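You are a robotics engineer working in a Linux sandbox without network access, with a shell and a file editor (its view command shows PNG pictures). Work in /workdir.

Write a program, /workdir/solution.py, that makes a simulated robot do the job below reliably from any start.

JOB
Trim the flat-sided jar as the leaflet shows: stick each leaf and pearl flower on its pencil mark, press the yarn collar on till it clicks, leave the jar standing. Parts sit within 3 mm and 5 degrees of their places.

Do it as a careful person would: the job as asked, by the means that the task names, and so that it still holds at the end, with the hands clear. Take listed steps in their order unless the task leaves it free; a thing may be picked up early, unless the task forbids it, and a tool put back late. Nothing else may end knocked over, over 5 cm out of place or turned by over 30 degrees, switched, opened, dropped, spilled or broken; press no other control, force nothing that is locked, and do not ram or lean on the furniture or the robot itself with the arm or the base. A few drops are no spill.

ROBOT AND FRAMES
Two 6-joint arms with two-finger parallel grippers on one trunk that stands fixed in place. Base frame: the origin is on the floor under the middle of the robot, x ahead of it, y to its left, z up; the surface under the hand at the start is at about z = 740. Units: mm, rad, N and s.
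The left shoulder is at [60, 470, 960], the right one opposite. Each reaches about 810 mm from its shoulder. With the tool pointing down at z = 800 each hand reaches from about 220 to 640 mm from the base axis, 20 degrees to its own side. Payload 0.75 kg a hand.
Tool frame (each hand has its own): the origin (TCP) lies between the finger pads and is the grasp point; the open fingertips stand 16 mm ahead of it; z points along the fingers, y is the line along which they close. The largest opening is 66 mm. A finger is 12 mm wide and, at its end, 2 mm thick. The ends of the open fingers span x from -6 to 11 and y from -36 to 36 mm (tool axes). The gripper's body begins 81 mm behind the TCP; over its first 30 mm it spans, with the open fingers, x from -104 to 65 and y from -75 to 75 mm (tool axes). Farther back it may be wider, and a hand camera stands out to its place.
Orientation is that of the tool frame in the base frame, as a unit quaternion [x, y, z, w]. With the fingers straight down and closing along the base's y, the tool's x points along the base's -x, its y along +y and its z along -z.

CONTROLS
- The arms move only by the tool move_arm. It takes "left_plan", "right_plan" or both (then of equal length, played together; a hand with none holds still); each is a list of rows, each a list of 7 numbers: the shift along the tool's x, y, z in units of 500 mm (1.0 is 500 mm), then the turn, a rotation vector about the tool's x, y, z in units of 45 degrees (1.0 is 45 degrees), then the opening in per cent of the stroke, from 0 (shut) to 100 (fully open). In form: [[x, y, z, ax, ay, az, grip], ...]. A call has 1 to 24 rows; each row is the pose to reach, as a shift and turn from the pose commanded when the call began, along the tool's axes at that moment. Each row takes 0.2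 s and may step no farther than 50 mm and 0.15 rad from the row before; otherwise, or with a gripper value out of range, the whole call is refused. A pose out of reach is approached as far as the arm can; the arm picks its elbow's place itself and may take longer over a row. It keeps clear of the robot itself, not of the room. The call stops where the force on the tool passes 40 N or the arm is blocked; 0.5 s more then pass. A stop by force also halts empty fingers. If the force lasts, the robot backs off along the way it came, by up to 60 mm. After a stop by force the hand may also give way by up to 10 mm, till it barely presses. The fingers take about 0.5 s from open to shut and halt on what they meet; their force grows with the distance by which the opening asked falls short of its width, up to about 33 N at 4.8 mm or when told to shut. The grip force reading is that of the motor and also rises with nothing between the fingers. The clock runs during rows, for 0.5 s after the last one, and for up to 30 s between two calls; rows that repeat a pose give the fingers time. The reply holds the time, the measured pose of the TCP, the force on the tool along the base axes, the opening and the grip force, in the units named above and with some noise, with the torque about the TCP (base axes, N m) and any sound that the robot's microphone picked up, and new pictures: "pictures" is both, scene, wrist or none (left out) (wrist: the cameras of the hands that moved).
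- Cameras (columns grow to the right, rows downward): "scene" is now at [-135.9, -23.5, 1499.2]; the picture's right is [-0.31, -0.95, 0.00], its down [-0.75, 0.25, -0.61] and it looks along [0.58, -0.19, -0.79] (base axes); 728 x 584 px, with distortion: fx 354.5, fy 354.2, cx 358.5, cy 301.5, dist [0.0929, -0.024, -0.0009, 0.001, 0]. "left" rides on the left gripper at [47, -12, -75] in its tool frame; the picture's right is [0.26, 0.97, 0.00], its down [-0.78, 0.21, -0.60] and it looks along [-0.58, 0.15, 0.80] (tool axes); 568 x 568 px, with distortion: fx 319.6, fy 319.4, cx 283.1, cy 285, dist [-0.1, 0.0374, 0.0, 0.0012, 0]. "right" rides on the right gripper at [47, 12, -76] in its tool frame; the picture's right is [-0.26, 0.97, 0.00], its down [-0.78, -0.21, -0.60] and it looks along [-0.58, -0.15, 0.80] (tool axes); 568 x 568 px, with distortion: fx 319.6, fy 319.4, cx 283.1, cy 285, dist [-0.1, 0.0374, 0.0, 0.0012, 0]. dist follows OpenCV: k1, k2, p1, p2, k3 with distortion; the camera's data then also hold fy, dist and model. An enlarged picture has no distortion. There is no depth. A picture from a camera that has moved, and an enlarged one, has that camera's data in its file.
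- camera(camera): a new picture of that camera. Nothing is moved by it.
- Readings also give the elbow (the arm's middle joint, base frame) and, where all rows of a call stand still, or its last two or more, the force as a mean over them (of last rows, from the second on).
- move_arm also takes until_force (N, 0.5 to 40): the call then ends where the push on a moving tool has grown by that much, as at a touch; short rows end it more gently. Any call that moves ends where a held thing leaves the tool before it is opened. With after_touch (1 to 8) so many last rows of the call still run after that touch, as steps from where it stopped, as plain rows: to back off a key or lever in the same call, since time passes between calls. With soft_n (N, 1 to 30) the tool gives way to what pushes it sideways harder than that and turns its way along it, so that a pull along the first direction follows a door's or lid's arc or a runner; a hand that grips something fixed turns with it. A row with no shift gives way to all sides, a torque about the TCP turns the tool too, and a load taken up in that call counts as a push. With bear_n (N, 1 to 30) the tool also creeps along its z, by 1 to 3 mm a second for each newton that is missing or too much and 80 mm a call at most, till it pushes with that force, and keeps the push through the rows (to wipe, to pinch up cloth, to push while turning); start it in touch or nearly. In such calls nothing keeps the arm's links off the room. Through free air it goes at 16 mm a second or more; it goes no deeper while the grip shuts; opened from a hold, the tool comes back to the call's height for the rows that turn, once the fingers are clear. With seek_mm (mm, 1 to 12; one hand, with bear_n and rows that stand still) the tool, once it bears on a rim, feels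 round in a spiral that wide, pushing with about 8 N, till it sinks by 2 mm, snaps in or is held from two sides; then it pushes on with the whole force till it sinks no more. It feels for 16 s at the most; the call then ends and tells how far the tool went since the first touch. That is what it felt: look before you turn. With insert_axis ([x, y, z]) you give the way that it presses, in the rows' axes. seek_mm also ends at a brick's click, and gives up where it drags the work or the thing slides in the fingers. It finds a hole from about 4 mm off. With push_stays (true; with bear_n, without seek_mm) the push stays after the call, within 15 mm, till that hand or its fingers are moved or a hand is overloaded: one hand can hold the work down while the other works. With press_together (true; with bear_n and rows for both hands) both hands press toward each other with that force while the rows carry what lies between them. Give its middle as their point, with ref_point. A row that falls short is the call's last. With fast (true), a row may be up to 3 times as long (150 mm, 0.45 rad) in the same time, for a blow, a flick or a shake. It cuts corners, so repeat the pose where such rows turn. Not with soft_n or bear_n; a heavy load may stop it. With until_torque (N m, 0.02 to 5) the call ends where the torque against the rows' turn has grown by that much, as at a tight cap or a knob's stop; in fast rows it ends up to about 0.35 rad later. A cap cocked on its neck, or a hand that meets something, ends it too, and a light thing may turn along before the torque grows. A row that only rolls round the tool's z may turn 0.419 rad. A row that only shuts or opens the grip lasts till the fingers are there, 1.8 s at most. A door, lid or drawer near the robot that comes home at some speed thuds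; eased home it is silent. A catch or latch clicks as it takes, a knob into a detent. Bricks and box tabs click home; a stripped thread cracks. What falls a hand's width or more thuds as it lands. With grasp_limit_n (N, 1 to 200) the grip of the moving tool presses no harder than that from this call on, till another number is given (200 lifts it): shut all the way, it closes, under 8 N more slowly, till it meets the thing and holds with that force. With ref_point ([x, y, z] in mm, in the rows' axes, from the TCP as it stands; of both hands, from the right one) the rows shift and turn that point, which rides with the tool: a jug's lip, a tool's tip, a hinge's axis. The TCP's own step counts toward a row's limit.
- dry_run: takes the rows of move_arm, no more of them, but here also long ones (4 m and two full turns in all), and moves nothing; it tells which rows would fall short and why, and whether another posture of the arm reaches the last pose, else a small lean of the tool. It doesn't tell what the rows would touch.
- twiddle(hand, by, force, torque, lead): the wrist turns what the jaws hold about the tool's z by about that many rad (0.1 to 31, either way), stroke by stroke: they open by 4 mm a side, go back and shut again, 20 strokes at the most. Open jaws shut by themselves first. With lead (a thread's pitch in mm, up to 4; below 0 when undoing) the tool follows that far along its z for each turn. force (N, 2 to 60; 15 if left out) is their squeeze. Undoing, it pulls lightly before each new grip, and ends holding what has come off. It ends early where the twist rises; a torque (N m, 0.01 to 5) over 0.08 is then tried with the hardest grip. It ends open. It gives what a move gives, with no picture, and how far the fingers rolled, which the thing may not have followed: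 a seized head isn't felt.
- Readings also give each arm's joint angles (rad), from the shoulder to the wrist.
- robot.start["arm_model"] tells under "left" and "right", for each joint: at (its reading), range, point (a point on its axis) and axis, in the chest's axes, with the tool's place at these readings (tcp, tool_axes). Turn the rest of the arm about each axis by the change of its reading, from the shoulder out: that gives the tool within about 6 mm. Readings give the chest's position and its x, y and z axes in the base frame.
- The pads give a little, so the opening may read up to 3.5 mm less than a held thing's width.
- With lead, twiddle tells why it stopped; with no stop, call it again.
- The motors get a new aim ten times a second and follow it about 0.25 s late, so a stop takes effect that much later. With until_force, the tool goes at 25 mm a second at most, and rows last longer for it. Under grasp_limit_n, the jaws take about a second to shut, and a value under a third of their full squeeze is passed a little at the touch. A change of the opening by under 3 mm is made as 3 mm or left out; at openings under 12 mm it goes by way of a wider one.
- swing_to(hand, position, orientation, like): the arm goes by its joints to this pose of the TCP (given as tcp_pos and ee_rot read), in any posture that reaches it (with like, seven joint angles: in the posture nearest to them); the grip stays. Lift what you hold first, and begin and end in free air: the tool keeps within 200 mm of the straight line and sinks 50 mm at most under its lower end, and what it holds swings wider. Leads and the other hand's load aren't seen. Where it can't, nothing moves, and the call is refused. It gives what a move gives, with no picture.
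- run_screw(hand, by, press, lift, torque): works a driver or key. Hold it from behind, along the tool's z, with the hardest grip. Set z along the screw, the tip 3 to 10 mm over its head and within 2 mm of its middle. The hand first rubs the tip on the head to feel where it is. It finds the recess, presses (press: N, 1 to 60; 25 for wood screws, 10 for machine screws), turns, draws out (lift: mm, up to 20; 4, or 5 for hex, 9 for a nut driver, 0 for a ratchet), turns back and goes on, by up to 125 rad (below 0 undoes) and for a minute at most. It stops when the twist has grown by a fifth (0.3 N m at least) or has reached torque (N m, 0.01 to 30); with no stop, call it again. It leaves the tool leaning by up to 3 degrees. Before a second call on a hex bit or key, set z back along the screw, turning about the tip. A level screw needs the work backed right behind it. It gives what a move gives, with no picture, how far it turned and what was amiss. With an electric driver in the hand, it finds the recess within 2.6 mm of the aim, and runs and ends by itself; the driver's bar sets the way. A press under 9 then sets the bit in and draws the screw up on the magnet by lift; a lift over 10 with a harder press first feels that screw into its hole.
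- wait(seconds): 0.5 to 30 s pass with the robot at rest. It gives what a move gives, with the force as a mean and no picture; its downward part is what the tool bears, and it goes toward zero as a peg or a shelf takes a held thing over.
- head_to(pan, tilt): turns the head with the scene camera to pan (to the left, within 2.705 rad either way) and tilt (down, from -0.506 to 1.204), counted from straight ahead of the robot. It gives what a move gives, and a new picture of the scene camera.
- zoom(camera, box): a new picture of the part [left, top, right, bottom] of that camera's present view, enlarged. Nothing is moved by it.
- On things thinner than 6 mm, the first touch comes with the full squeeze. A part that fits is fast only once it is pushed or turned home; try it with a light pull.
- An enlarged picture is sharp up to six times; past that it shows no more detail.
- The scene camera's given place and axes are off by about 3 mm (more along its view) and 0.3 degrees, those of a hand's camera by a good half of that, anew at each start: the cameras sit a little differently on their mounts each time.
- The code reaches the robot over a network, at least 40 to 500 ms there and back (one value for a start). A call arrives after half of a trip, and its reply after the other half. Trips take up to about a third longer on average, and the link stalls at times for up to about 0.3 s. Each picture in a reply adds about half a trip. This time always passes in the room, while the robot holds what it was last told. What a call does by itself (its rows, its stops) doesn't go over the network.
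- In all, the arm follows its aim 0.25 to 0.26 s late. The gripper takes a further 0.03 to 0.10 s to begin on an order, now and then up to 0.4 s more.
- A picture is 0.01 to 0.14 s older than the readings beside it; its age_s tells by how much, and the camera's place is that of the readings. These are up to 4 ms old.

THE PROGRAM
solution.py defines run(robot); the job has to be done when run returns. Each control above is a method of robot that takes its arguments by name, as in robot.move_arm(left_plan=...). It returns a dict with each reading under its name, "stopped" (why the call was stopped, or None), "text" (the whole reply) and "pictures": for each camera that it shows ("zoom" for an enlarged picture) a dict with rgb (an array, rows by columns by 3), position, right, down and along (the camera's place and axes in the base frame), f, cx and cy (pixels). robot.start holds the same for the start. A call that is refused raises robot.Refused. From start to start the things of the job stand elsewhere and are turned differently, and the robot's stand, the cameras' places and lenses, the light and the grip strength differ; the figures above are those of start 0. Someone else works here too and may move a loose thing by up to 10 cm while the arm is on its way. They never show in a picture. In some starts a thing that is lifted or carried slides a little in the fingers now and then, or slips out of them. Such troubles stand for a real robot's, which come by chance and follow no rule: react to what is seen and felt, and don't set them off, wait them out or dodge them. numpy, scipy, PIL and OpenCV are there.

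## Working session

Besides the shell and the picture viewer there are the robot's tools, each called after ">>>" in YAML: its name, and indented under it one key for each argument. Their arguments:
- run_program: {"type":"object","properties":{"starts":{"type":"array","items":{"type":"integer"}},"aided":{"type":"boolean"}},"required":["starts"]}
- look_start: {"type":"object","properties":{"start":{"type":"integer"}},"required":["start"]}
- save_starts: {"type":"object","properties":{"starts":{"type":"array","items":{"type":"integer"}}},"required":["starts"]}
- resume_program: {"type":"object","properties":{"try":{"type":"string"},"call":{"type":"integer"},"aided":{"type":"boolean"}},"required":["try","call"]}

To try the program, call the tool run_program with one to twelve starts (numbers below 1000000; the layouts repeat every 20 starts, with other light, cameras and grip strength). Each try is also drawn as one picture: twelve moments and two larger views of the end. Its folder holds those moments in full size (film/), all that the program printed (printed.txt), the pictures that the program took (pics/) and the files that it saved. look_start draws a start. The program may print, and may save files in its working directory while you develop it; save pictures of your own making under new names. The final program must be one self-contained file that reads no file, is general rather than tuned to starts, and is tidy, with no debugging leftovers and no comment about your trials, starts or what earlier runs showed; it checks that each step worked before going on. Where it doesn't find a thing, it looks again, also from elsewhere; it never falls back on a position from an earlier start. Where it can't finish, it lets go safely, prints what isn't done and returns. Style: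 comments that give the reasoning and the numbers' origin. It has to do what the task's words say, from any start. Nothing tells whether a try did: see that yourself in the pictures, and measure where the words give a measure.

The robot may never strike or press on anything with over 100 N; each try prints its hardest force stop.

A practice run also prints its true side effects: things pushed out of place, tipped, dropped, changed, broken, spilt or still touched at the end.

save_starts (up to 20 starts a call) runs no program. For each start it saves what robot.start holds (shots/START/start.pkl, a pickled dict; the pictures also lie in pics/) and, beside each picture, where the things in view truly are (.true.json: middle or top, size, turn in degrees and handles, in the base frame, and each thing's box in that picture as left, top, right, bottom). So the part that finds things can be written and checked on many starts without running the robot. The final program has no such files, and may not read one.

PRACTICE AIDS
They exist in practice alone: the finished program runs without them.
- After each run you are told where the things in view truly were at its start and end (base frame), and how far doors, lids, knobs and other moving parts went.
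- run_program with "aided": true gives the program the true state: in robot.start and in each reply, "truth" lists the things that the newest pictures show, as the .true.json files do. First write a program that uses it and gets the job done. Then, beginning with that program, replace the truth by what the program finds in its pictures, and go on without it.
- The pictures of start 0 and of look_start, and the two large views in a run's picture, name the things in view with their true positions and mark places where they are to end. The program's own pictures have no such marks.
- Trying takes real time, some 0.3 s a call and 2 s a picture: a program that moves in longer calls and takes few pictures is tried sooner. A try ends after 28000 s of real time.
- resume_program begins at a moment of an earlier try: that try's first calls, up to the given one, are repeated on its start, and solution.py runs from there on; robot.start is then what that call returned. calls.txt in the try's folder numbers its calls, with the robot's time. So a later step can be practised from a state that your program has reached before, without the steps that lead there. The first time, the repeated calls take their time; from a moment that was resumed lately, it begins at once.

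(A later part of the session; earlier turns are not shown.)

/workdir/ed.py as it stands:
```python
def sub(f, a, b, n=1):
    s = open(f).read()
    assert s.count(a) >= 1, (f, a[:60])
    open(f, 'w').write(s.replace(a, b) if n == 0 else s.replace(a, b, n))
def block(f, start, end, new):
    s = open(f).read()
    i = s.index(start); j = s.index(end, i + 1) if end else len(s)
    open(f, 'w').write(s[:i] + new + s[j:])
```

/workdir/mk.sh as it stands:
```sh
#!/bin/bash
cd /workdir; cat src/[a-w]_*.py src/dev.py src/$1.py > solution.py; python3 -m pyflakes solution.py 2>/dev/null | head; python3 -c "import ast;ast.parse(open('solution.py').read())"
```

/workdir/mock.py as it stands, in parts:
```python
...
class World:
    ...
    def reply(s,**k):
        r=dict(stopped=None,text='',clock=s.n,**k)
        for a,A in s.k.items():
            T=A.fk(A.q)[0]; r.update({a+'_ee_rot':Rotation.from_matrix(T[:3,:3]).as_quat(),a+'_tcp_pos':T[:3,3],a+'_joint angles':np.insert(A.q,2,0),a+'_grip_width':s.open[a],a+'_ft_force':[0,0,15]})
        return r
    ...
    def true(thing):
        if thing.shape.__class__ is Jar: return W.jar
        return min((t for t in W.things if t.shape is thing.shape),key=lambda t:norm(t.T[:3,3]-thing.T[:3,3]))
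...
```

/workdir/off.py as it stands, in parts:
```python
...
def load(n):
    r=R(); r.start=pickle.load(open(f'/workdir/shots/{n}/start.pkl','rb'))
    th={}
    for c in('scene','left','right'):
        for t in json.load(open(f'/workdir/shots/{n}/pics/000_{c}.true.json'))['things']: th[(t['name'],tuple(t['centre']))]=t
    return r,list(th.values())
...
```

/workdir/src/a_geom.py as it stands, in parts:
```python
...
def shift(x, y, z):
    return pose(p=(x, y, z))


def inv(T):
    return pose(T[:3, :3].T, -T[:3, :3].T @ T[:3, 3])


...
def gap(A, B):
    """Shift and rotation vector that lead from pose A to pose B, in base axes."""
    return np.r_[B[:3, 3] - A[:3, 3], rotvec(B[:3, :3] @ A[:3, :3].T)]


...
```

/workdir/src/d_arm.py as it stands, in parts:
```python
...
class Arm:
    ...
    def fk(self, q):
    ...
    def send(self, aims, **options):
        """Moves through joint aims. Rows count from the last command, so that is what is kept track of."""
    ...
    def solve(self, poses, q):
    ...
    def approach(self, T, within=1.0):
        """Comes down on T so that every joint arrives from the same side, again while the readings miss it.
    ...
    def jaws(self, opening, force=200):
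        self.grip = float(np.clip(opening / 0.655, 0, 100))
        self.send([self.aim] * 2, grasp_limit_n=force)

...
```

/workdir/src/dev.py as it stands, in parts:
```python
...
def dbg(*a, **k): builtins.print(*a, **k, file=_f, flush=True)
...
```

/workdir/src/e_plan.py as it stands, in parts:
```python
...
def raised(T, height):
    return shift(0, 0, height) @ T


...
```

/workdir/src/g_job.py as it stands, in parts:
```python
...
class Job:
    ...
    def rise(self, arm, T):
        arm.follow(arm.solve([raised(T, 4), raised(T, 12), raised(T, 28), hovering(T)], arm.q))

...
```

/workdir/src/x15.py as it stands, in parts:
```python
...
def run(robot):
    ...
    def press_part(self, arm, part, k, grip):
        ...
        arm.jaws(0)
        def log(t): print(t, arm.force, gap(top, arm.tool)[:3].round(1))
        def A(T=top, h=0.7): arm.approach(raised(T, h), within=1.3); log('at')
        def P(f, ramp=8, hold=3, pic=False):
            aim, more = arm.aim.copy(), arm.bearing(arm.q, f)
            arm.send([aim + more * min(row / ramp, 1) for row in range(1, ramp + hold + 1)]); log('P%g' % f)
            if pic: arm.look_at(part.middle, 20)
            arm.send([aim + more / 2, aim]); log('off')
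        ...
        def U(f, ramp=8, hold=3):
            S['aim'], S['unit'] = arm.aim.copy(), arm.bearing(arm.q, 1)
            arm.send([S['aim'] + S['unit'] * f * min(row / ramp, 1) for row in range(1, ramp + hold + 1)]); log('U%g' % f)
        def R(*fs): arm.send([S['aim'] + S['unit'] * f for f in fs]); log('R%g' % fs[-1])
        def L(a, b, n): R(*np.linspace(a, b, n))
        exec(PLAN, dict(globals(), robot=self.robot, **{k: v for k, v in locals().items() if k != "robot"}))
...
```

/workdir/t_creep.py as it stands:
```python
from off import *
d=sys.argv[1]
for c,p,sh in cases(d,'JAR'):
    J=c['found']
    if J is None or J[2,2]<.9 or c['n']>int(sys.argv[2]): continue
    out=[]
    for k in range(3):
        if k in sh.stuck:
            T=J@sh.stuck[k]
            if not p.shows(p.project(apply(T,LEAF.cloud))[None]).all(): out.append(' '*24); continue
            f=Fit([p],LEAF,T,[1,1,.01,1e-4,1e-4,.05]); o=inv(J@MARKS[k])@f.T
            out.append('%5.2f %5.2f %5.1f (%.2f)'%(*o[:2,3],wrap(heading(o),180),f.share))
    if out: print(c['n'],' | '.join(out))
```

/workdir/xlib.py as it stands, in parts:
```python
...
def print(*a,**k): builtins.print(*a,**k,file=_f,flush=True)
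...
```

```bash
cd /workdir; ls runs/039_start106/ | head -20; cat off.py | head -60; cat rp.py | head -30; cat src/x14.py; cat runs/040*/printed.txt
```

```text
calls.txt
dbg.txt
film
film.png
pics
printed.txt
rec.pkl
see.pkl
solution.py
import glob,sys,os
for f in sorted(glob.glob('/workdir/src/[a-w]_*.py')): exec(open(f).read())
exec(open('/workdir/src/dev.py').read().replace("open('dbg.txt', 'w')","sys.stdout"))
import json,time
class R: pass
def load(n):
    r=R(); r.start=pickle.load(open(f'/workdir/shots/{n}/start.pkl','rb'))
    th={}
    for c in('scene','left','right'):
        for t in json.load(open(f'/workdir/shots/{n}/pics/000_{c}.true.json'))['things']: th[(t['name'],tuple(t['centre']))]=t
    return r,list(th.values())
def replies(d): return [r for n,k,r in records(glob.glob(f'/workdir/runs/{d}*')[0]) if r and r['pictures'] and n!='start']
def pic(r): return Picture(list(unpack(r)['pictures'].values())[0])
def draw(p,fits,size=400,box=None):
    im=p.rgb.copy(); im[p.clear<.5]=im[p.clear<.5]//2+np.uint8([40,0,40]); s=3; im=cv2.resize(im,None,fx=s,fy=s,interpolation=cv2.INTER_CUBIC); U=[]
    for f in fits:
        P,N,K,S,_,O,F,V=measure(p,f.shape,f.T,f.shape.cell); U.append(p.project(P))
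    if box and U:
        u=np.vstack(U); c=(u.min(0)+u.max(0))/2*s; h=np.ptp(u,axis=0).max()*s*box/2
    else: c=np.array(im.shape[1::-1])/2; h=c.max()
    k=size/(2*h); im=cv2.warpAffine(cv2.GaussianBlur(im,(0,0),max(.4/k,.3)),np.array([[k,0,(h-c[0])*k],[0,k,(h-c[1])*k]]),(size,size))
    for f in fits:
        P,N,K,S,_,O,F,V=measure(p,f.shape,f.T,f.shape.cell)
        for u,ok in zip((((p.project(P)+.5)*s-.5)+h-c)*k,F&(abs(O-f.swell*(K!=LINE))<2*S+.1)): cv2.circle(im,tuple(int(round(x)) for x in u),1,(0,255,0) if ok else (255,0,0),-1)
    return im
def save(ims,cols,out='/workdir/pics/m.png'):
    ims=list(ims)
    while len(ims)%cols: ims.append(0*ims[0])
    cv2.imwrite(out,np.vstack([np.hstack(ims[i:i+cols]) for i in range(0,len(ims),cols)])[...,::-1])

def cases(d,shape=None,ns=None):
    d=glob.glob(f'/workdir/runs/{d}*')[0]; C=[c for c in pickle.load(open(d+'/see.pkl','rb')) if shape in(None,c['shape']) and (ns is None or c['n'] in ns)]
    want={c['n'] for c in C}; R={i:r for i,(n,k,r) in enumerate(records(d)) if i in want}
    for c in C:
        p=pic(R[c['n']]); p.T=c['T']; p.cast=c['cast']; p.clear=cv2.imdecode(c['clear'],0).astype(np.float32)
        sh=Jar() if c['shape']=='JAR' else globals()[c['shape']]
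        if c['shape']=='JAR':
            sh.stuck=c['stuck']
            if '/023_' in d:
                sh.stuck={k:shift(0,1,0)@T for k,T in sh.stuck.items()}
                for key in('expected','found'): c[key]=None if c[key] is None else c[key]@shift(0,-1,0)
        yield c,p,sh
def exams(d):
    d=glob.glob(f'/workdir/runs/{d}*')[0]; C=pickle.load(open(d+'/exam.pkl','rb'))
    want={p['n'] for c in C for p in c['pics']}; R={i:r for i,(n,k,r) in enumerate(records(d)) if i in want}
    for c in C:
        P=[]
        for q in c['pics']:
            p=pic(R[q['n']]); p.T=q['T']; p.cast=q['cast']; p.clear=cv2.imdecode(q['clear'],0).astype(np.float32); p.n=q['n']; P.append(p)
        yield c,P,globals()[c['shape']]
# replays a run with its own solution.py and stores the arguments of each recognise call in see.pkl
import sys,glob,os,pickle,runpy
for a in sys.argv[1:]:
    d=os.path.abspath(glob.glob(f'/workdir/runs/{a}*')[0]); os.makedirs('/tmp/rp%d'%os.getpid(),exist_ok=True); os.chdir('/tmp/rp%d'%os.getpid())
    G={}; exec(open(d+'/solution.py').read(),G); out=[]; old=G['recognise']
    class N: Refused=RuntimeError
    rob=G['Rec'](N(),d,10**6)
    def rec(p,shape,T,spread,reach,*o):
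        f=old(p,shape,T,spread,reach,*o)
        out.append(dict(n=rob.n,T=p.T.copy(),clear=G['cv2'].imencode('.png',p.clear.astype('uint8'))[1],cast=p.cast,shape={G['LEAF']:'LEAF',G['FLOWER']:'FLOWER',G['COLLAR']:'COLLAR'}.get(shape,'JAR'),stuck=dict(getattr(shape,'stuck',{})),expected=T,spread=spread,reach=reach,found=f and f.T)); return f
    G['recognise']=rec; G['print']=lambda *a:0
    try: G['Job'](rob).work()
    except Exception as e: print(a,repr(e))
    pickle.dump(out,open(d+'/see.pkl','wb')); print(a,len(out),rob.n)
exec(open('/workdir/src/xh.py').read())
def run(robot):
    job = upto(robot, '039_start104', NCALL)
    def log(t): print('  ', t, arm.force, gap(top, arm.tool)[:3].round(1))
    def side(v): return np.linalg.solve(arm.fk(arm.q)[1], np.r_[v, 0, 0, 0])
    for k, what in ((0, 'drag+hold'), (1, 'hard'), (2, 'nudge'), (3, 'drag+lift'), (4, 'hard'), (5, 'nudge'), (6, 'drag+hold')):
        arm, part, grip, off = over_part(job, k)
        top = part.T @ shift(0, 0, part.shape.cloud[:, 2].max()) @ grip
        u = job.jar.T[:3, 0]
        if what == 'nudge':
            way = -u if k == 2 else u
            T = shift(*-way * 14) @ raised(part.T @ grip, 1.5)
            arm.approach(T, within=1.2); log('at')
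            for d in (4, 7, 10, 12): arm.move(shift(*way * d) @ T); log(d)
            arm.move(raised(shift(*way * 4) @ T, 1)); log('back')
            done(job, arm, part, k, shift(*way * 4) @ T, off, what); continue
        arm.approach(raised(top, 0.7), within=1.3); log('at')
        aim = arm.aim.copy(); more = arm.bearing(arm.q, 22 if what == 'hard' else 7)
        arm.send([aim + more / 2] + [aim + more] * 5); log('pressed')
        if what != 'hard':
            d = side(u * (-1 if k in (0, 3) else 1) * 9)
            arm.send([aim + more + d] * 3); log('dragged')
            if what == 'drag+hold': arm.send([aim + more + d / 2] * 7); log('held'); aim = aim + d / 2
            else: aim = aim + d
        arm.send([aim - arm.bearing(arm.q, 20)] * 2); log('off')
        done(job, arm, part, k, top, off, what)
    verdict(job)
NCALL = 247
   at [-0.7  0.7  1. ] [ 0.5  0.6 -0.2]
   pressed [ 0.5 -1.3 12.3] [ 0.7  0.7 -1.3]
   dragged [ 0.7  1.9 11.9] [ 0.6  0.7 -1.2]
   held [-0.7  3.  10.9] [ 0.6  0.6 -1.3]
   off [ 0.1 -0.7 -3.5] [ 2.1 -7.4  9.9]
drag+hold 0 part moved [-0.  -0.1] -0.1 jar moved [ 0.1 -0.1  0.2]
   at [ 0.3 -0.4  1.7] [ 1.6 -0.8  1.4]
   pressed [ 0.7 -1.  28. ] [ 1.5 -0.4 -1. ]
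   off [ 2.8 -3.3 -2.3] [ 4.2 -5.   9.8]
hard 1 part moved [-0.  0.] 0.1 jar moved [ 0.3 -0.5 -0.1]
   at [ 0.1 -1.2  1.2] [12.2  7.5 -1.7]
   4 [ 3.7 -3.1  0.7] [ 9.3  8.  -5.2]
   7 [ 0.4  1.3 -1.4] [ 7.7  6.7 -4.6]
   10 [-1.6  1.9 -0.6] [ 2.8  2.9 -4.1]
   12 [ 1.9 -1.  -1. ] [ 1.6  1.8 -3.7]
   back [-0.3 -0.3 -1.3] [ 9.2  6.9 -3.6]
nudge 2 part moved [-0.7  3. ] -0.6 jar moved [-0.2 -1.1  0.6]
   at [0.4 1.4 1.4] [1.2 0.1 1.5]
   pressed [ 0.   0.4 11.1] [ 0.2 -0.6 -0. ]
   dragged [ 4.4  4.6 12.7] [-4.5 -4.3  1. ]
   off [-0.5  0.6 -1.8] [-2.7 -1.3  9.3]
drag+lift 3 part moved [0. 0.] -0.1 jar moved [ 0.2 -0.1  0.1]
   at [0.2 1.4 1.9] [0.9 0.6 1.1]
   pressed [ 0.1  0.5 26.4] [ 0.8  0.3 -0.3]
   off [ 3.   4.8 -2.9] [ 5.1  5.8 11.7]
hard 4 part moved [ 0.4 -0.2] -0.4 jar moved [ 1.3 -1.3  0.1]
   at [-0.4 -0.7  1.6] [-10.5  -8.9  -4.7]
   4 [-3.5 -4.5  1.3] [-9.3 -7.6 -6. ]
   7 [-2.8 -3.8  1.1] [-6.5 -6.9 -6.2]
   10 [-3.8 -5.2  1.3] [-2.9 -4.7 -5.6]
   12 [-4.4 -4.7  0.7] [-2.8 -2.5 -5.2]
   back [4.9 6.2 0.2] [-8.1 -7.  -6.3]
nudge 5 part moved [ 0.1 -3.8] -0.9 jar moved [ 1.4 -1.1  0.3]
   at [0.6 1.4 0.7] [ 1.2 -0.2  1.5]
   pressed [-0.5  0.  10.7] [ 1.3 -0.6 -0.7]
   dragged [-5.  -5.7 14.1] [5.6 3.4 0.1]
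   held [ 1.3  1.3 15.8] [ 4.3  1.9 -0.1]
   off [ 0.   0.6 -2.7] [8.1 7.  9.4]
drag+hold 6 part moved [-0.   0.5] -0.8 jar moved [ 1.4 -0.8  0.7]
FELL {5} a part has come off the jar
```

```bash
cd /workdir; PYTHONPATH=.:$PYTHONPATH timeout 500 python3 t_creep.py 039_start106 250 2>&1 | tail -30; for r in runs/03[3-6]*; do echo "== $r"; cut -c1-150 $r/printed.txt | head -30; done
```

```text
95 -1.12 -1.75  -0.8 (1.00)
100 -1.11 -1.83  -0.9 (1.00)
111 -1.13 -1.84  -0.9 (1.00)
122 -0.81 -2.21  -2.5 (0.98) |  0.41 -1.45  -0.2 (1.00)
126                          |  0.37 -1.44  -0.1 (1.00)
135                          |  0.39 -1.47  -0.3 (1.00)
138 -1.60 -0.90  -0.6 (0.98) | -0.05 -1.37  -0.6 (1.00) |  0.96  0.33   0.0 (1.00)
150                          |                          |                         
154                          |                          |                         
163                          |                          |                         
172                          |                          |                         
177                          |                          |                         
186                          |                          |                         
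198                          |                          |                         
205                          |                          |                         
210                          |                          |                         
216                          |                          |                         
226                          |                          |                         
236                          |                          |                         
240                          |                          |                         
249                          |                          |                         
== runs/033_start102
a part has come off the jar []
== runs/034_start102
at [ 0.3 -0.1  1.8] [ 0.8 -0.4 -0.2]
P3 [-1.5  2.2 15.8] [ 1.1 -0.1 -1.4]
off [ 2.4 -3.6  7.4] [ 0.8 -0.5 -1.3]
[0.98 1.28 0.66]
STUCK
== runs/035_start102
at [ 0.3 -0.1  1.8] [ 0.8 -0.4 -0.2]
wait [-0.6  1.6  5.5] [ 0.8 -0.4 -1.2]
P3 [-1.4  3.5  5.5] [ 0.7 -0.4 -1.2]
off [-0.6  0.3  3.8] [ 0.7 -0.4 -1.1]
[1.01 1.26 0.51]
STUCK
== runs/036_start102
at [ 0.3 -0.1  1.8] [ 0.8 -0.4 -0.2]
wait [-0.6  1.6  5.6] [ 0.8 -0.4 -1.2]
P12 [-1.3  3.1 16. ] [ 0.8 -0.3 -1.2]
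off [ 2.8 -5.6  8.6] [ 0.8 -0.4 -1.2]
[0.93 1.24 0.3 ]
STUCK
```

```bash
cd /workdir; python3 - <<'E'
import json
d=json.load(open('shots/0/pics/000_scene.true.json'))
print({k:(v if k!='things' else v[:3]) for k,v in d.items()})
E
sed -n 1,158p src/c_shapes.py
```

```text
{'time_s': 0.0, 'things': [{'name': 'flat-sided jar', 'centre': [455.0, -100.0, 804.0], 'size': [76.0, 50.0, 129.0], 'yaw': -90.0, 'tilt': 0, 'foot_top_z': [740.0, 869.0], 'box': [297, 263, 333, 311]}, {'name': 'glitter leaf', 'centre': [326.0, 132.0, 772.0], 'size': [28.0, 11.0, 4.0], 'yaw': -92.0, 'tilt': 0, 'foot_top_z': [770.0, 774.0], 'box': [224, 358, 236, 364]}, {'name': 'glitter leaf', 'centre': [391.0, 130.0, 772.0], 'size': [28.0, 11.0, 4.0], 'yaw': -92.0, 'tilt': 0, 'foot_top_z': [770.0, 774.0], 'box': [221, 335, 235, 340]}]}
BLUE, NAVY, PALE, WOOD, LINE = range(5)
MARKS = [pose(rot_z(angle), (u, v, 0)) for u, v, angle in [(-19.5, 80, 112), (0, 83, 90), (19.5, 80, 68), (-16.5, 44, 90),
                                                           (16.5, 44, 90), (-16.5, 19, 90), (16.5, 19, 90)]]
NECK = np.array([0, 122.0, -25])


def ring(radius, z, n=24):
    t = np.arange(n) * 2 * np.pi / n
    return np.c_[radius * np.cos(t), radius * np.sin(t), np.full(n, z)]


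def rounded(half_x, half_y, radius, z):
    t = np.radians((np.arange(4)[:, None] * 90 + np.linspace(0, 90, 5)).ravel())
    corner = np.repeat([(1, 1), (-1, 1), (-1, -1), (1, -1)], 5, axis=0) * [half_x - radius, half_y - radius]
    return np.c_[corner + radius * np.c_[np.cos(t), np.sin(t)], np.full(20, z)]


def lens(half_length, half_width, z):
    """A leaf shape of two arcs, long along x."""
    r = (half_length ** 2 + half_width ** 2) / (2 * half_width)
    t = np.linspace(-1, 1, 13)[:-1] * np.arcsin(half_length / r)
    arc = np.c_[-r * np.sin(t), r * np.cos(t) - r + half_width, np.full(12, z)]
    return np.vstack([arc, arc * [-1, -1, 1]])


def along(loop, n, kind, spread, on_face=False):
    """n edge points on a closed line that has the thing on its left: rows of point, direction, kind and error in mm."""
    sides = np.roll(loop, -1, 0) - loop
    lengths = np.linalg.norm(sides, axis=1) + 1e-9
    ends = np.cumsum(lengths)
    s = (np.arange(n) + 0.5) / n * ends[-1]
    i = np.searchsorted(ends, s)
    ways = sides[i] / lengths[i, None]
    return np.c_[loop[i] + ways * (s - ends[i] + lengths[i])[:, None], ways, np.tile([kind, spread, on_face], (n, 1))]


def flatten(points, eye):
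    """The points as an eye sees them, in a picture whose axes turn the same way as x and y do from above."""
    z = eye - points.mean(0)
    x = np.cross([0.3, 0.5, 0.1], z)
    axes = np.array([x, np.cross(z, x), z])
    seen = (points - eye) @ (axes / np.linalg.norm(axes, axis=1)[:, None]).T
    return (-1000 * seen[:, :2] / seen[:, 2:]).astype(np.float32)


def silhouette(cloud, eye):
    return cloud[cv2.convexHull(flatten(cloud, eye), returnPoints=False)[:, 0]]


class Shape:
    """A convex thing: its points, the colour inside its outline, and the size in mm of a step in searching for it."""

    def __init__(self, cloud, kind=None, cell=None, spread=None, period=180):
        self.cloud, self.kind, self.cell, self.spread, self.period = cloud, kind, cell, spread, period
        self.middle = (cloud.min(0) + cloud.max(0)) / 2
        self.radius = np.linalg.norm(cloud - self.middle, axis=1).max()
        self.planes = np.unique(ConvexHull(cloud).equations.round(4), axis=0)

    def distance(self, T, points):
        """How far points are at least from the thing when it is at T; below 0 inside it."""
        return (apply(inv(T), points) @ self.planes[:, :3].T + self.planes[:, 3]).max(-1)

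    def posed(self, R, middle):
        return pose(R, middle) @ shift(*-self.middle)

    def turned_over(self, T):
        return T @ self.posed(rot_x(180), self.middle)

    def edges(self, eye):
        return along(silhouette(self.cloud, eye), 48, self.kind, self.spread)


class Leaf(Shape):
    def __init__(self):
        super().__init__(np.vstack([lens(13.9, 5.4, 4), lens(13.9, 5.4, 0.3)]), NAVY, 0.6, 0.25)

    def edges(self, eye):
        """The glossy wall mirrors what is around it, unless it is seen from the side."""
        face = self.cloud[:24] if eye[2] > 0 else self.cloud[24:]
        return along(silhouette(face if abs(eye[2]) > 0.85 * norm(eye) else self.cloud, eye), 48, NAVY, self.spread)


class Collar(Shape):
    def __init__(self):
        super().__init__(np.vstack([ring(25.2, -7), ring(25.2, 7), ring(24, 8), ring(24, -8)]), BLUE, 1.0, 0.3, 30)

    def edges(self, eye):
        """The outline, and that of the hole as far as one can see through it."""
        rims = [ring(21.3, z * np.sign(eye[2])) for z in (6.5, -6.5)]
        found = [super().edges(eye)]
        for rim, other in (rims, rims[::-1]):
            rows = along(rim[::-1] if eye[2] > 0 else rim, 28, BLUE, 0.4)
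            flat = flatten(np.vstack([other, rows[:, :3]]), eye)
            found.append(rows[[cv2.pointPolygonTest(flat[:24], tuple(p), False) > 0 for p in flat[24:].tolist()]])
        return np.vstack(found)


class Jar(Shape):
    UPRIGHT = pose(rot_x(-90), (0, 0, -25))

    def __init__(self):
        levels = [(0, 3), (3, 0), (59, 0), (106, 0), (112, 5)]
        super().__init__(apply(self.UPRIGHT, np.vstack([rounded(38 - i, 25 - i, 9.5 - i, v) for v, i in levels])),
                         BLUE, 1.6, 0.6)
        self.stuck = {}

    def edges(self, eye):
        """The outline, the near side of the border between blue and white, and the marks that are still bare."""
        outline = along(silhouette(self.cloud, eye), 72, BLUE, self.spread)
        sight = eye - outline[:, :3]
        outline = outline[np.linalg.norm(np.cross(outline[:, 3:6], sight), axis=1) > 0.3 * np.linalg.norm(sight, axis=1)]
        outline[outline[:, 1] > 59, 6] = PALE
        found, borders = [outline], [rounded(38, 25, 9.5, 59.1)[::-1]]
        if eye[1] < 0:
            found, borders = [outline[outline[:, 1] > 2]], borders + [rounded(35, 22, 6.5, 0)]
        for loop in borders:
            border = along(apply(self.UPRIGHT, loop), 60, BLUE, 0.5)
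            sight = eye - border[:, :3]
            outward = np.cross([0, 1, 0], border[:, 3:6]) * (1 if border[0, 1] > 1 else -1)
            found.append(border[(outward * sight).sum(1) > 0.2 * np.linalg.norm(sight, axis=1)])
        if eye[2] > 0.3 * norm(eye - self.middle):
            for k, (mark, part) in enumerate(zip(MARKS, PARTS)):
                if k in self.stuck:
                    found.append(along(silhouette(apply(self.stuck[k], part.cloud), eye), 24, part.kind, 0.4, True))
                else:
                    line = lens(12.6, 4.73, 0) if part is LEAF else ring(5.7, 0)
                    found.append(along(apply(mark, line), 24, LINE, 0.12, True))
        return np.vstack(found)


LEAF = Leaf()
FLOWER = Shape(np.vstack([ring(7.6, 0), ring(7.6, 1), ring(6.6, 4), ring(4.5, 5.6)]), PALE, 0.6, 0.3, 72)
BOARD = Shape(np.vstack([rounded(100, 120, 8, z) for z in (0, 18)]), WOOD, 5.0, 1.0)
LEAFLET = Shape(np.array([(x, y, z) for y in (-210.0, 210) for x, z in ((0, 0), (143, 265), (145, 265))]), PALE, 4.0, 1.5)
COLLAR = Collar()
PARTS = [LEAF] * 3 + [FLOWER] * 4
POSTS = {part: Shape(np.vstack([rounded(half, 3.8, 1, z) for z in (0, -12)])) for part, half in ((LEAF, 9.5), (FLOWER, 3.8))}
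JAR_NECK = Shape(apply(Jar.UPRIGHT, np.vstack([ring(21, v) for v in (110, 129)])))


def attitudes(shape, step):
    """Turns that cover the ways in which a fallen thing can lie, lean or stand, with headings `step` degrees apart."""
    if shape is LEAF:
        return [rot_z(h) @ rot_y(pitch) @ rot_x(roll) for pitch in (0, -25, 25, -55, 55) for roll in (0, 90, -45, 45)
                for h in range(0, 180, step)]
    tilts = (20, 40, 65, 90) + (115, 145) * (shape is FLOWER)
    return [np.eye(3), rot_x(180)] + [rot_z(h) @ rot_y(tilt) for tilt in tilts for h in range(0, 360, 2 * step)]


def standing(x, y, yaw):
    R = rot_z(yaw) @ rot_x(90)
    return pose(R, np.array([x, y, TABLE]) + 25 * R[:, 2])


def lying(x, y, yaw):
    return pose(rot_z(yaw), (x, y, TABLE + 50))
```

```bash
cd /workdir; python3 - <<'E'
from ed import *
sub('src/x15.py', "        def L(a, b, n)", """        def W(deg, f=7, axis=0, n=6):
            T, J = arm.fk(arm.q + arm.offsets); w = T[:3, axis] * np.radians(deg)
            d = np.linalg.solve(J, np.r_[np.cross(w, -16 * T[:3, 2]), w]); was = S.get('d', 0 * d); S['d'] = d
            arm.send([S['aim'] + S['unit'] * f + was + (d - was) * min(i / 3, 1) for i in range(1, n + 1)]); log('W%g' % deg); print(np.degrees(gap(top, arm.tool)[3:]).round(1))
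        def L(a, b, n)""")
E
cat > exp.txt <<'E'
042_start106
78
A(); U(7); W(7); W(-7); W(0); R(3.5,0)
A(); U(7); R(0,0,0); R(7,7,7,7); R(3.5,0)
A(); U(7); R(0,-3,-3,-3,-3,-3,-3,-3,-3); R(-25,-25)
E
./mk.sh x15
```

```text
(no output)
```

>>> resume_program:
  try: "042_start106"
  call: 78

```text
start 106: the program ran to its end; ended at 191 s after 22 calls; force stops 0; side effects: none; picture: runs/052_start106/film.png
truly, at the start (base frame, mm): flat-sided jar middle [455.0, 50.0, 804.0], turned -90.0 degrees; glitter leaf middle [341.0, 308.0, 772.0], turned -77.0 degrees; glitter leaf middle [405.0, 322.0, 772.0], turned -77.0 degrees; glitter leaf middle [468.0, 336.0, 772.0], turned -77.0 degrees; large pearl flower middle [389.0, -188.0, 773.0], turned -88.0 degrees; large pearl flower middle [464.0, -185.0, 773.0], turned -54.0 degrees; large pearl flower middle [466.0, -260.0, 773.0], turned -37.0 degrees; yarn collar middle [444.0, 439.0, 766.0], turned -30.0 degrees; flower board middle [436.0, -231.0, 755.0], turned -88.0 degrees; leaf board middle [397.0, 356.0, 755.0], turned -77.0 degrees
truly, at the end (base frame, mm): flat-sided jar middle [419.0, -79.0, 804.0], turned 34.0 degrees; glitter leaf middle [430.0, -121.0, 742.0], turned 139.0 degrees; glitter leaf middle [405.0, 322.0, 772.0], turned -77.0 degrees; glitter leaf middle [469.0, 336.0, 772.0], turned -77.0 degrees; large pearl flower middle [464.0, -185.0, 773.0], turned -54.0 degrees; yarn collar middle [444.0, 439.0, 766.0], turned -30.0 degrees; flower board middle [436.0, -231.0, 755.0], turned -88.0 degrees; leaf board middle [398.0, 356.0, 755.0], turned -77.0 degrees; jar leaflet middle [676.0, -47.0, 873.0], turned -91.0 degrees
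A(); U(7); W(7); W(-7); W(0); R(3.5,0)
at [-0.3 -0.7  2.1] [-0.2 -0.1  1.9]
U7 [-2.1  2.9 11.1] [-0.6  0.7 -1.6]
W7 [ 1.8 -0.6 13.6] [ 0.5  2.1 -2.1]
[-5.3  4.  -0.2]
W-7 [-3.4  3.8  7. ] [-1.9 -0.8 -1.3]
[ 5.4 -4.8  0.9]
W0 [ 2.  -0.9 14.7] [-0.3  0.3 -1.5]
[0.4 0.3 0.3]
R0 [-2.6  3.7  6.9] [-0.1  0.3 -1.5]
[-1.08 -1.53  0.59]
FELL {0} a part has come off the jar
```

>>> resume_program:
  try: "042_start106"
  call: 78

```text
start 106: the program ran to its end; ended at 188 s after 21 calls; force stops 0; side effects: none; picture: runs/053_start106/film.png
truly, at the start (base frame, mm): flat-sided jar middle [455.0, 50.0, 804.0], turned -90.0 degrees; glitter leaf middle [341.0, 308.0, 772.0], turned -77.0 degrees; glitter leaf middle [405.0, 322.0, 772.0], turned -77.0 degrees; glitter leaf middle [468.0, 336.0, 772.0], turned -77.0 degrees; large pearl flower middle [389.0, -188.0, 773.0], turned -88.0 degrees; large pearl flower middle [464.0, -185.0, 773.0], turned -54.0 degrees; large pearl flower middle [466.0, -260.0, 773.0], turned -37.0 degrees; yarn collar middle [444.0, 439.0, 766.0], turned -30.0 degrees; flower board middle [436.0, -231.0, 755.0], turned -88.0 degrees; leaf board middle [397.0, 356.0, 755.0], turned -77.0 degrees
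truly, at the end (base frame, mm): flat-sided jar middle [416.0, -77.0, 804.0], turned 34.0 degrees; glitter leaf middle [411.0, -120.0, 742.0], turned 48.0 degrees; glitter leaf middle [405.0, 322.0, 772.0], turned -77.0 degrees; glitter leaf middle [469.0, 336.0, 772.0], turned -77.0 degrees; large pearl flower middle [464.0, -185.0, 773.0], turned -54.0 degrees; yarn collar middle [444.0, 439.0, 766.0], turned -30.0 degrees; flower board middle [436.0, -231.0, 755.0], turned -88.0 degrees; leaf board middle [398.0, 356.0, 755.0], turned -77.0 degrees; jar leaflet middle [676.0, -47.0, 873.0], turned -91.0 degrees
A(); U(7); R(0,0,0); R(7,7,7,7); R(3.5,0)
at [-0.3 -0.7  2.1] [-0.2 -0.1  1.9]
U7 [-2.1  2.9 11.1] [-0.6  0.7 -1.6]
R0 [ 0.4 -0.1  7.2] [-0.5  0.5 -1.8]
R7 [-3.5  4.5 12.1] [-0.6  0.6 -1.9]
R0 [-4.7  5.6  2.5] [-0.6  0.5 -1.7]
[-1.11 -1.58  0.4 ]
FELL {0} a part has come off the jar
```

>>> resume_program:
  try: "042_start106"
  call: 78

```text
start 106: the program ran to its end; ended at 188 s after 20 calls; force stops 0; side effects: none; picture: runs/054_start106/film.png
truly, at the start (base frame, mm): flat-sided jar middle [455.0, 50.0, 804.0], turned -90.0 degrees; glitter leaf middle [341.0, 308.0, 772.0], turned -77.0 degrees; glitter leaf middle [405.0, 322.0, 772.0], turned -77.0 degrees; glitter leaf middle [468.0, 336.0, 772.0], turned -77.0 degrees; large pearl flower middle [389.0, -188.0, 773.0], turned -88.0 degrees; large pearl flower middle [464.0, -185.0, 773.0], turned -54.0 degrees; large pearl flower middle [466.0, -260.0, 773.0], turned -37.0 degrees; yarn collar middle [444.0, 439.0, 766.0], turned -30.0 degrees; flower board middle [436.0, -231.0, 755.0], turned -88.0 degrees; leaf board middle [397.0, 356.0, 755.0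], turned -77.0 degrees
truly, at the end (base frame, mm): flat-sided jar middle [417.0, -79.0, 804.0], turned 34.0 degrees; glitter leaf middle [430.0, -119.0, 742.0], turned 135.0 degrees; glitter leaf middle [405.0, 322.0, 772.0], turned -77.0 degrees; glitter leaf middle [469.0, 336.0, 772.0], turned -77.0 degrees; large pearl flower middle [464.0, -185.0, 773.0], turned -54.0 degrees; yarn collar middle [444.0, 439.0, 766.0], turned -30.0 degrees; flower board middle [436.0, -231.0, 755.0], turned -88.0 degrees; leaf board middle [398.0, 356.0, 755.0], turned -77.0 degrees; jar leaflet middle [676.0, -47.0, 873.0], turned -91.0 degrees
A(); U(7); R(0,-3,-3,-3,-3,-3,-3,-3,-3); R(-25,-25)
at [-0.3 -0.7  2.1] [-0.2 -0.1  1.9]
U7 [-2.1  2.9 11.1] [-0.6  0.7 -1.6]
R-3 [-2.9  6.5  0.3] [ 0.6  0.2 -0.1]
R-25 [ 1.  -0.7 -2.9] [ 4.9 -5.7 14.4]
[-1.12 -1.54  0.53]
FELL {0} a part has come off the jar
```

```bash
cd /workdir; cat exp.txt; ls runs | tail -5
```

```text
042_start106
78
050_start106
051_start106
052_start106
053_start106
054_start106
```

```bash
cd /workdir; cat > exp.txt <<'E'
039_start106
78
A(); P(7)
E
./mk.sh x15
```

```text
(no output)
```

>>> resume_program:
  try: "039_start106"
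  call: 78

```text
start 106: the program ran to its end; ended at 173 s after 18 calls; force stops 0; side effects: none; picture: runs/055_start106/film.png
truly, at the start (base frame, mm): flat-sided jar middle [455.0, 50.0, 804.0], turned -90.0 degrees; glitter leaf middle [341.0, 308.0, 772.0], turned -77.0 degrees; glitter leaf middle [405.0, 322.0, 772.0], turned -77.0 degrees; glitter leaf middle [468.0, 336.0, 772.0], turned -77.0 degrees; large pearl flower middle [389.0, -188.0, 773.0], turned -88.0 degrees; large pearl flower middle [464.0, -185.0, 773.0], turned -54.0 degrees; large pearl flower middle [466.0, -260.0, 773.0], turned -37.0 degrees; yarn collar middle [444.0, 439.0, 766.0], turned -30.0 degrees; flower board middle [436.0, -231.0, 755.0], turned -88.0 degrees; leaf board middle [397.0, 356.0, 755.0], turned -77.0 degrees
truly, at the end (base frame, mm): flat-sided jar middle [416.0, -78.0, 804.0], turned 34.0 degrees; glitter leaf middle [426.0, -120.0, 742.0], turned 136.0 degrees; glitter leaf middle [405.0, 322.0, 772.0], turned -77.0 degrees; glitter leaf middle [469.0, 336.0, 772.0], turned -77.0 degrees; large pearl flower middle [464.0, -185.0, 773.0], turned -54.0 degrees; yarn collar middle [444.0, 439.0, 766.0], turned -30.0 degrees; flower board middle [436.0, -231.0, 755.0], turned -88.0 degrees; leaf board middle [398.0, 356.0, 755.0], turned -77.0 degrees; jar leaflet middle [676.0, -47.0, 873.0], turned -91.0 degrees
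A(); P(7)
at [ 0.  -1.1  1.6] [ 0.5 -0.9 -0.3]
P7 [ 0.5 -1.5 12.4] [ 0.2 -0.5 -1.9]
off [ 2.  -2.4  5.7] [ 0.2 -0.5 -1.9]
[-1.15 -1.54  0.45]
FELL {0} a part has come off the jar
```

```bash
cd /workdir; python3 - <<'E'
from ed import *
sub('src/x15.py', "        def L(a, b, n)", """        def Tst(off, *limits):
            self.rise(arm, top); arm.jaws(24)
            T = raised(part.T @ grip @ shift(0, off, 0), 0.3)
            reached, _ = arm.approach(T, within=1.0); print('test at', (inv(part.T @ grip) @ reached)[:3, 3].round(1), arm.force)
            for limit in limits:
                arm.jaws(0, limit); print(' limit', limit, arm.opening, arm.reply[arm.name + '_grip_force'], arm.force)
                arm.send([arm.aim] * 5); print('   later', arm.opening, arm.reply[arm.name + '_grip_force'])
            arm.jaws(24)
        def L(a, b, n)""")
E
cat > exp.txt <<'E'
046_start106
79
A(); U(7); R(3.5, 0); Tst(3, 1)
E
./mk.sh x15
```

```text
(no output)
```

>>> resume_program:
  try: "046_start106"
  call: 79

```text
start 106: the program ran to its end; ended at 210 s after 24 calls; force stops 0; side effects: none; picture: runs/056_start106/film.png
truly, at the start (base frame, mm): flat-sided jar middle [455.0, 50.0, 804.0], turned -90.0 degrees; glitter leaf middle [341.0, 308.0, 772.0], turned -77.0 degrees; glitter leaf middle [405.0, 322.0, 772.0], turned -77.0 degrees; glitter leaf middle [468.0, 336.0, 772.0], turned -77.0 degrees; large pearl flower middle [389.0, -188.0, 773.0], turned -88.0 degrees; large pearl flower middle [464.0, -185.0, 773.0], turned -54.0 degrees; large pearl flower middle [466.0, -260.0, 773.0], turned -37.0 degrees; yarn collar middle [444.0, 439.0, 766.0], turned -30.0 degrees; flower board middle [436.0, -231.0, 755.0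], turned -88.0 degrees; leaf board middle [397.0, 356.0, 755.0], turned -77.0 degrees
truly, at the end (base frame, mm): flat-sided jar middle [415.0, -78.0, 804.0], turned 32.0 degrees; glitter leaf middle [423.0, -118.0, 742.0], turned 114.0 degrees; glitter leaf middle [405.0, 322.0, 772.0], turned -77.0 degrees; glitter leaf middle [469.0, 336.0, 772.0], turned -77.0 degrees; large pearl flower middle [464.0, -185.0, 773.0], turned -54.0 degrees; yarn collar middle [444.0, 439.0, 766.0], turned -30.0 degrees; flower board middle [436.0, -231.0, 755.0], turned -88.0 degrees; leaf board middle [398.0, 356.0, 755.0], turned -77.0 degrees; jar leaflet middle [676.0, -47.0, 873.0], turned -91.0 degrees
A(); U(7); R(3.5, 0); Tst(3, 1)
at [-0.3 -0.7  2.1] [-0.2 -0.1  1.9]
U7 [-3.4  5.7 10.8] [-0.6  0.8 -1.7]
R0 [-2.9  3.9  6.7] [-0.6  0.8 -1.7]
test at [0.1 2.9 0.4] [ 0.4 -0.4  1.5]
 limit 1 8.6 17.3 [-2.1  2.1  3.9]
   later 8.6 16.3
[-1.38 -1.86  0.18]
FELL {0} a part has come off the jar
```

```bash
cd /workdir
python3 - <<'E'
from ed import *
sub('src/x15.py', "def log(t): print(t,", "def log(t): dbg(t,")
E
python3 - <<'E'
p="[(A(h=0.3), P(9, 2)) for _ in range(3)]; A(); P(7)"
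open('/workdir/exp.txt','w').write('\n'.join(['039_start106','75']+[p]*8)+'\n')
E
./mk.sh x15; grep -n "def top_grip" -A12 src/e_plan.py; grep -n "def choose_grip" -A28 src/e_plan.py
```

```text
26:def top_grip(height, turned=0, lean=0):
27-    """The tool in a part's frame: from above, with the fingertips' lower corner at this height. The more the tool
28-    leans, the less of the pads is beside a flat part, so the nearer that corner comes to its middle."""
29-    R, corner = rot_z(turned) @ rot_y(lean) @ DOWN, np.clip(lean / 35, -1, 1)
30-    return pose(R, [0, 0, height + 5.2 * (1 - abs(corner)) * abs(R[2, 0])] - R @ (TIP - [5.2 * corner, 0, 0]))
31-
32-
33-def raised(T, height):
34-    return shift(0, 0, height) @ T
35-
36-
37-def backed(T):
38-    """The tool drawn back along its fingers till they are clear of the jar's neck."""
244:def choose_grip(arm, table, part, here, there, opening):
245-    """How to take a part that lies flat at `here` and to put it down at `there`: the room round the fingers, the
246-    part's frame (of those that look alike) and the grip in that frame; or None."""
247-    shape, options = part.shape, []
248-    height, turns = (-3, range(0, 360, 30)) if shape is COLLAR else (0.5, (0, 180))
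249-    for lean in (0, 15, -15, 30, -30):
250-        for turned in turns:
251-            grip = top_grip(height, turned, lean)
252-            end = arm.postures([there @ grip, hovering(there @ grip, shape)])
253-            if end is None or table.off_leaflet(apply(there @ grip, HAND)).min() < 12:
254-                continue
255-            for P in [here @ pose(rot_z(a)) for a in range(0, 360, shape.period)]:
256-                first = arm.postures([P @ grip, hovering(P @ grip)])
257-                if first is not None and table.clears(P @ grip, part):
258-                    room = table.finger_room(P @ grip, part, min(opening, 66))
259-                    spare = min(table.off_leaflet(apply(T @ grip, HAND)).min() for T in (P, there))
260-                    options.append((0.6 * abs(lean) - 5 * room + abs(first[0, 5]) + abs(end[0, 5]) + 40 / spare, room, P, grip))
261-        if any(room > 3 for _, room, _, _ in options):
262-            break
263-    return min(options, key=lambda option: option[0])[1:] if options else None
264-
265-
266-def choose_spot(arm, owner, table, part, held, lean):
267-    """The tool's pose for putting a held part down with this lean, on a free spot near the arm that is to use it."""
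268-    places = table.places(12)
269-    off = table.off_boards(places)
270-    places[:, 2] = TABLE + 18 * (off < 0)
271-    spare = np.min([abs(off), table.within(places), table.off_bodies(places + [0, 0, 6], part)], 0)
272-    far = [np.linalg.norm((places - point)[:, :2], axis=1) for point in (owner.points[1], arm.points[1], part.middle)]
```

>>> resume_program:
  try: "039_start106"
  call: 75

```text
start 106: the program ran to its end; ended at 189 s after 30 calls; force stops 0; side effects: none; picture: runs/057_start106/film.png
truly, at the start (base frame, mm): flat-sided jar middle [455.0, 50.0, 804.0], turned -90.0 degrees; glitter leaf middle [341.0, 308.0, 772.0], turned -77.0 degrees; glitter leaf middle [405.0, 322.0, 772.0], turned -77.0 degrees; glitter leaf middle [468.0, 336.0, 772.0], turned -77.0 degrees; large pearl flower middle [389.0, -188.0, 773.0], turned -88.0 degrees; large pearl flower middle [464.0, -185.0, 773.0], turned -54.0 degrees; large pearl flower middle [466.0, -260.0, 773.0], turned -37.0 degrees; yarn collar middle [444.0, 439.0, 766.0], turned -30.0 degrees; flower board middle [436.0, -231.0, 755.0], turned -88.0 degrees; leaf board middle [397.0, 356.0, 755.0], turned -77.0 degrees
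truly, at the end (base frame, mm): flat-sided jar middle [417.0, -79.0, 804.0], turned 31.0 degrees; glitter leaf middle [416.0, -111.0, 819.0], turned 31.0 degrees; glitter leaf middle [405.0, 322.0, 772.0], turned -77.0 degrees; glitter leaf middle [469.0, 336.0, 772.0], turned -77.0 degrees; large pearl flower middle [389.0, -188.0, 773.0], turned -88.0 degrees; yarn collar middle [444.0, 439.0, 766.0], turned -30.0 degrees; flower board middle [436.0, -231.0, 755.0], turned -88.0 degrees; jar leaflet middle [676.0, -47.0, 873.0], turned -91.0 degrees; leaf board middle [398.0, 356.0, 755.0], turned -77.0 degrees
[(A(h=0.3), P(9, 2)) for _ in range(3)]; A(); P(7)
[-1.12 -1.56  0.07]
ALL STUCK
```

>>> resume_program:
  try: "039_start106"
  call: 75

```text
start 106: the program ran to its end; ended at 193 s after 31 calls; force stops 0; side effects: none; picture: runs/058_start106/film.png
truly, at the start (base frame, mm): flat-sided jar middle [455.0, 50.0, 804.0], turned -90.0 degrees; glitter leaf middle [341.0, 308.0, 772.0], turned -77.0 degrees; glitter leaf middle [405.0, 322.0, 772.0], turned -77.0 degrees; glitter leaf middle [468.0, 336.0, 772.0], turned -77.0 degrees; large pearl flower middle [389.0, -188.0, 773.0], turned -88.0 degrees; large pearl flower middle [464.0, -185.0, 773.0], turned -54.0 degrees; large pearl flower middle [466.0, -260.0, 773.0], turned -37.0 degrees; yarn collar middle [444.0, 439.0, 766.0], turned -30.0 degrees; flower board middle [436.0, -231.0, 755.0], turned -88.0 degrees; leaf board middle [397.0, 356.0, 755.0], turned -77.0 degrees
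truly, at the end (base frame, mm): flat-sided jar middle [417.0, -78.0, 804.0], turned 34.0 degrees; glitter leaf middle [418.0, -111.0, 819.0], turned 34.0 degrees; glitter leaf middle [405.0, 322.0, 772.0], turned -77.0 degrees; glitter leaf middle [469.0, 336.0, 772.0], turned -77.0 degrees; large pearl flower middle [389.0, -188.0, 773.0], turned -88.0 degrees; yarn collar middle [444.0, 439.0, 766.0], turned -30.0 degrees; flower board middle [436.0, -231.0, 755.0], turned -88.0 degrees; jar leaflet middle [676.0, -47.0, 873.0], turned -91.0 degrees; leaf board middle [398.0, 356.0, 755.0], turned -77.0 degrees
[(A(h=0.3), P(9, 2)) for _ in range(3)]; A(); P(7)
[-1.16 -1.5   0.21]
ALL STUCK
```

>>> resume_program:
  try: "039_start106"
  call: 75

```text
start 106: the program ran to its end; ended at 186 s after 30 calls; force stops 0; side effects: none; picture: runs/059_start106/film.png
truly, at the start (base frame, mm): flat-sided jar middle [455.0, 50.0, 804.0], turned -90.0 degrees; glitter leaf middle [341.0, 308.0, 772.0], turned -77.0 degrees; glitter leaf middle [405.0, 322.0, 772.0], turned -77.0 degrees; glitter leaf middle [468.0, 336.0, 772.0], turned -77.0 degrees; large pearl flower middle [389.0, -188.0, 773.0], turned -88.0 degrees; large pearl flower middle [464.0, -185.0, 773.0], turned -54.0 degrees; large pearl flower middle [466.0, -260.0, 773.0], turned -37.0 degrees; yarn collar middle [444.0, 439.0, 766.0], turned -30.0 degrees; flower board middle [436.0, -231.0, 755.0], turned -88.0 degrees; leaf board middle [397.0, 356.0, 755.0], turned -77.0 degrees
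truly, at the end (base frame, mm): flat-sided jar middle [416.0, -77.0, 804.0], turned 34.0 degrees; glitter leaf middle [416.0, -109.0, 819.0], turned 34.0 degrees; glitter leaf middle [405.0, 322.0, 772.0], turned -77.0 degrees; glitter leaf middle [469.0, 336.0, 772.0], turned -77.0 degrees; large pearl flower middle [389.0, -188.0, 773.0], turned -88.0 degrees; yarn collar middle [444.0, 439.0, 766.0], turned -30.0 degrees; flower board middle [436.0, -231.0, 755.0], turned -88.0 degrees; jar leaflet middle [676.0, -47.0, 873.0], turned -91.0 degrees; leaf board middle [398.0, 356.0, 755.0], turned -77.0 degrees
[(A(h=0.3), P(9, 2)) for _ in range(3)]; A(); P(7)
[-1.13 -1.53  0.29]
ALL STUCK
```

>>> resume_program:
  try: "039_start106"
  call: 75

```text
start 106: the program ran to its end; ended at 192 s after 32 calls; force stops 0; side effects: none; picture: runs/060_start106/film.png
truly, at the start (base frame, mm): flat-sided jar middle [455.0, 50.0, 804.0], turned -90.0 degrees; glitter leaf middle [341.0, 308.0, 772.0], turned -77.0 degrees; glitter leaf middle [405.0, 322.0, 772.0], turned -77.0 degrees; glitter leaf middle [468.0, 336.0, 772.0], turned -77.0 degrees; large pearl flower middle [389.0, -188.0, 773.0], turned -88.0 degrees; large pearl flower middle [464.0, -185.0, 773.0], turned -54.0 degrees; large pearl flower middle [466.0, -260.0, 773.0], turned -37.0 degrees; yarn collar middle [444.0, 439.0, 766.0], turned -30.0 degrees; flower board middle [436.0, -231.0, 755.0], turned -88.0 degrees; leaf board middle [397.0, 356.0, 755.0], turned -77.0 degrees
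truly, at the end (base frame, mm): flat-sided jar middle [416.0, -77.0, 804.0], turned 34.0 degrees; glitter leaf middle [416.0, -109.0, 820.0], turned 34.0 degrees; glitter leaf middle [405.0, 322.0, 772.0], turned -77.0 degrees; glitter leaf middle [469.0, 336.0, 772.0], turned -77.0 degrees; yarn collar middle [444.0, 439.0, 766.0], turned -30.0 degrees; flower board middle [436.0, -231.0, 755.0], turned -88.0 degrees; jar leaflet middle [676.0, -47.0, 873.0], turned -91.0 degrees; leaf board middle [398.0, 356.0, 755.0], turned -77.0 degrees
[(A(h=0.3), P(9, 2)) for _ in range(3)]; A(); P(7)
[-0.81 -1.81 -0.49]
ALL STUCK
```

```bash
cd /workdir; cat exp.txt; ls runs | tail -3
```

```text
039_start106
75
[(A(h=0.3), P(9, 2)) for _ in range(3)]; A(); P(7)
[(A(h=0.3), P(9, 2)) for _ in range(3)]; A(); P(7)
[(A(h=0.3), P(9, 2)) for _ in range(3)]; A(); P(7)
[(A(h=0.3), P(9, 2)) for _ in range(3)]; A(); P(7)
058_start106
059_start106
060_start106
```

>>> resume_program:
  try: "039_start106"
  call: 75

```text
start 106: the program ran to its end; ended at 188 s after 29 calls; force stops 0; side effects: none; picture: runs/061_start106/film.png
truly, at the start (base frame, mm): flat-sided jar middle [455.0, 50.0, 804.0], turned -90.0 degrees; glitter leaf middle [341.0, 308.0, 772.0], turned -77.0 degrees; glitter leaf middle [405.0, 322.0, 772.0], turned -77.0 degrees; glitter leaf middle [468.0, 336.0, 772.0], turned -77.0 degrees; large pearl flower middle [389.0, -188.0, 773.0], turned -88.0 degrees; large pearl flower middle [464.0, -185.0, 773.0], turned -54.0 degrees; large pearl flower middle [466.0, -260.0, 773.0], turned -37.0 degrees; yarn collar middle [444.0, 439.0, 766.0], turned -30.0 degrees; flower board middle [436.0, -231.0, 755.0], turned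 -88.0 degrees; leaf board middle [397.0, 356.0, 755.0], turned -77.0 degrees
truly, at the end (base frame, mm): flat-sided jar middle [416.0, -75.0, 804.0], turned 34.0 degrees; glitter leaf middle [416.0, -107.0, 819.0], turned 34.0 degrees; glitter leaf middle [405.0, 322.0, 772.0], turned -77.0 degrees; glitter leaf middle [469.0, 336.0, 772.0], turned -77.0 degrees; large pearl flower middle [389.0, -188.0, 773.0], turned -88.0 degrees; yarn collar middle [444.0, 439.0, 766.0], turned -30.0 degrees; flower board middle [436.0, -231.0, 755.0], turned -88.0 degrees; jar leaflet middle [676.0, -47.0, 873.0], turned -91.0 degrees; leaf board middle [398.0, 356.0, 755.0], turned -77.0 degrees
[(A(h=0.3), P(9, 2)) for _ in range(3)]; A(); P(7)
[-1.14 -1.52  0.2 ]
ALL STUCK
```

>>> resume_program:
  try: "039_start106"
  call: 75

```text
start 106: the program ran to its end; ended at 194 s after 32 calls; force stops 0; side effects: none; picture: runs/062_start106/film.png
truly, at the start (base frame, mm): flat-sided jar middle [455.0, 50.0, 804.0], turned -90.0 degrees; glitter leaf middle [341.0, 308.0, 772.0], turned -77.0 degrees; glitter leaf middle [405.0, 322.0, 772.0], turned -77.0 degrees; glitter leaf middle [468.0, 336.0, 772.0], turned -77.0 degrees; large pearl flower middle [389.0, -188.0, 773.0], turned -88.0 degrees; large pearl flower middle [464.0, -185.0, 773.0], turned -54.0 degrees; large pearl flower middle [466.0, -260.0, 773.0], turned -37.0 degrees; yarn collar middle [444.0, 439.0, 766.0], turned -30.0 degrees; flower board middle [436.0, -231.0, 755.0], turned -88.0 degrees; leaf board middle [397.0, 356.0, 755.0], turned -77.0 degrees
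truly, at the end (base frame, mm): flat-sided jar middle [417.0, -78.0, 804.0], turned 33.0 degrees; glitter leaf middle [417.0, -110.0, 819.0], turned 33.0 degrees; glitter leaf middle [405.0, 322.0, 772.0], turned -77.0 degrees; glitter leaf middle [469.0, 336.0, 772.0], turned -77.0 degrees; yarn collar middle [444.0, 439.0, 766.0], turned -30.0 degrees; flower board middle [436.0, -231.0, 755.0], turned -88.0 degrees; jar leaflet middle [676.0, -47.0, 873.0], turned -91.0 degrees; leaf board middle [398.0, 356.0, 755.0], turned -77.0 degrees
[(A(h=0.3), P(9, 2)) for _ in range(3)]; A(); P(7)
[-1.07 -1.49  0.18]
ALL STUCK
```

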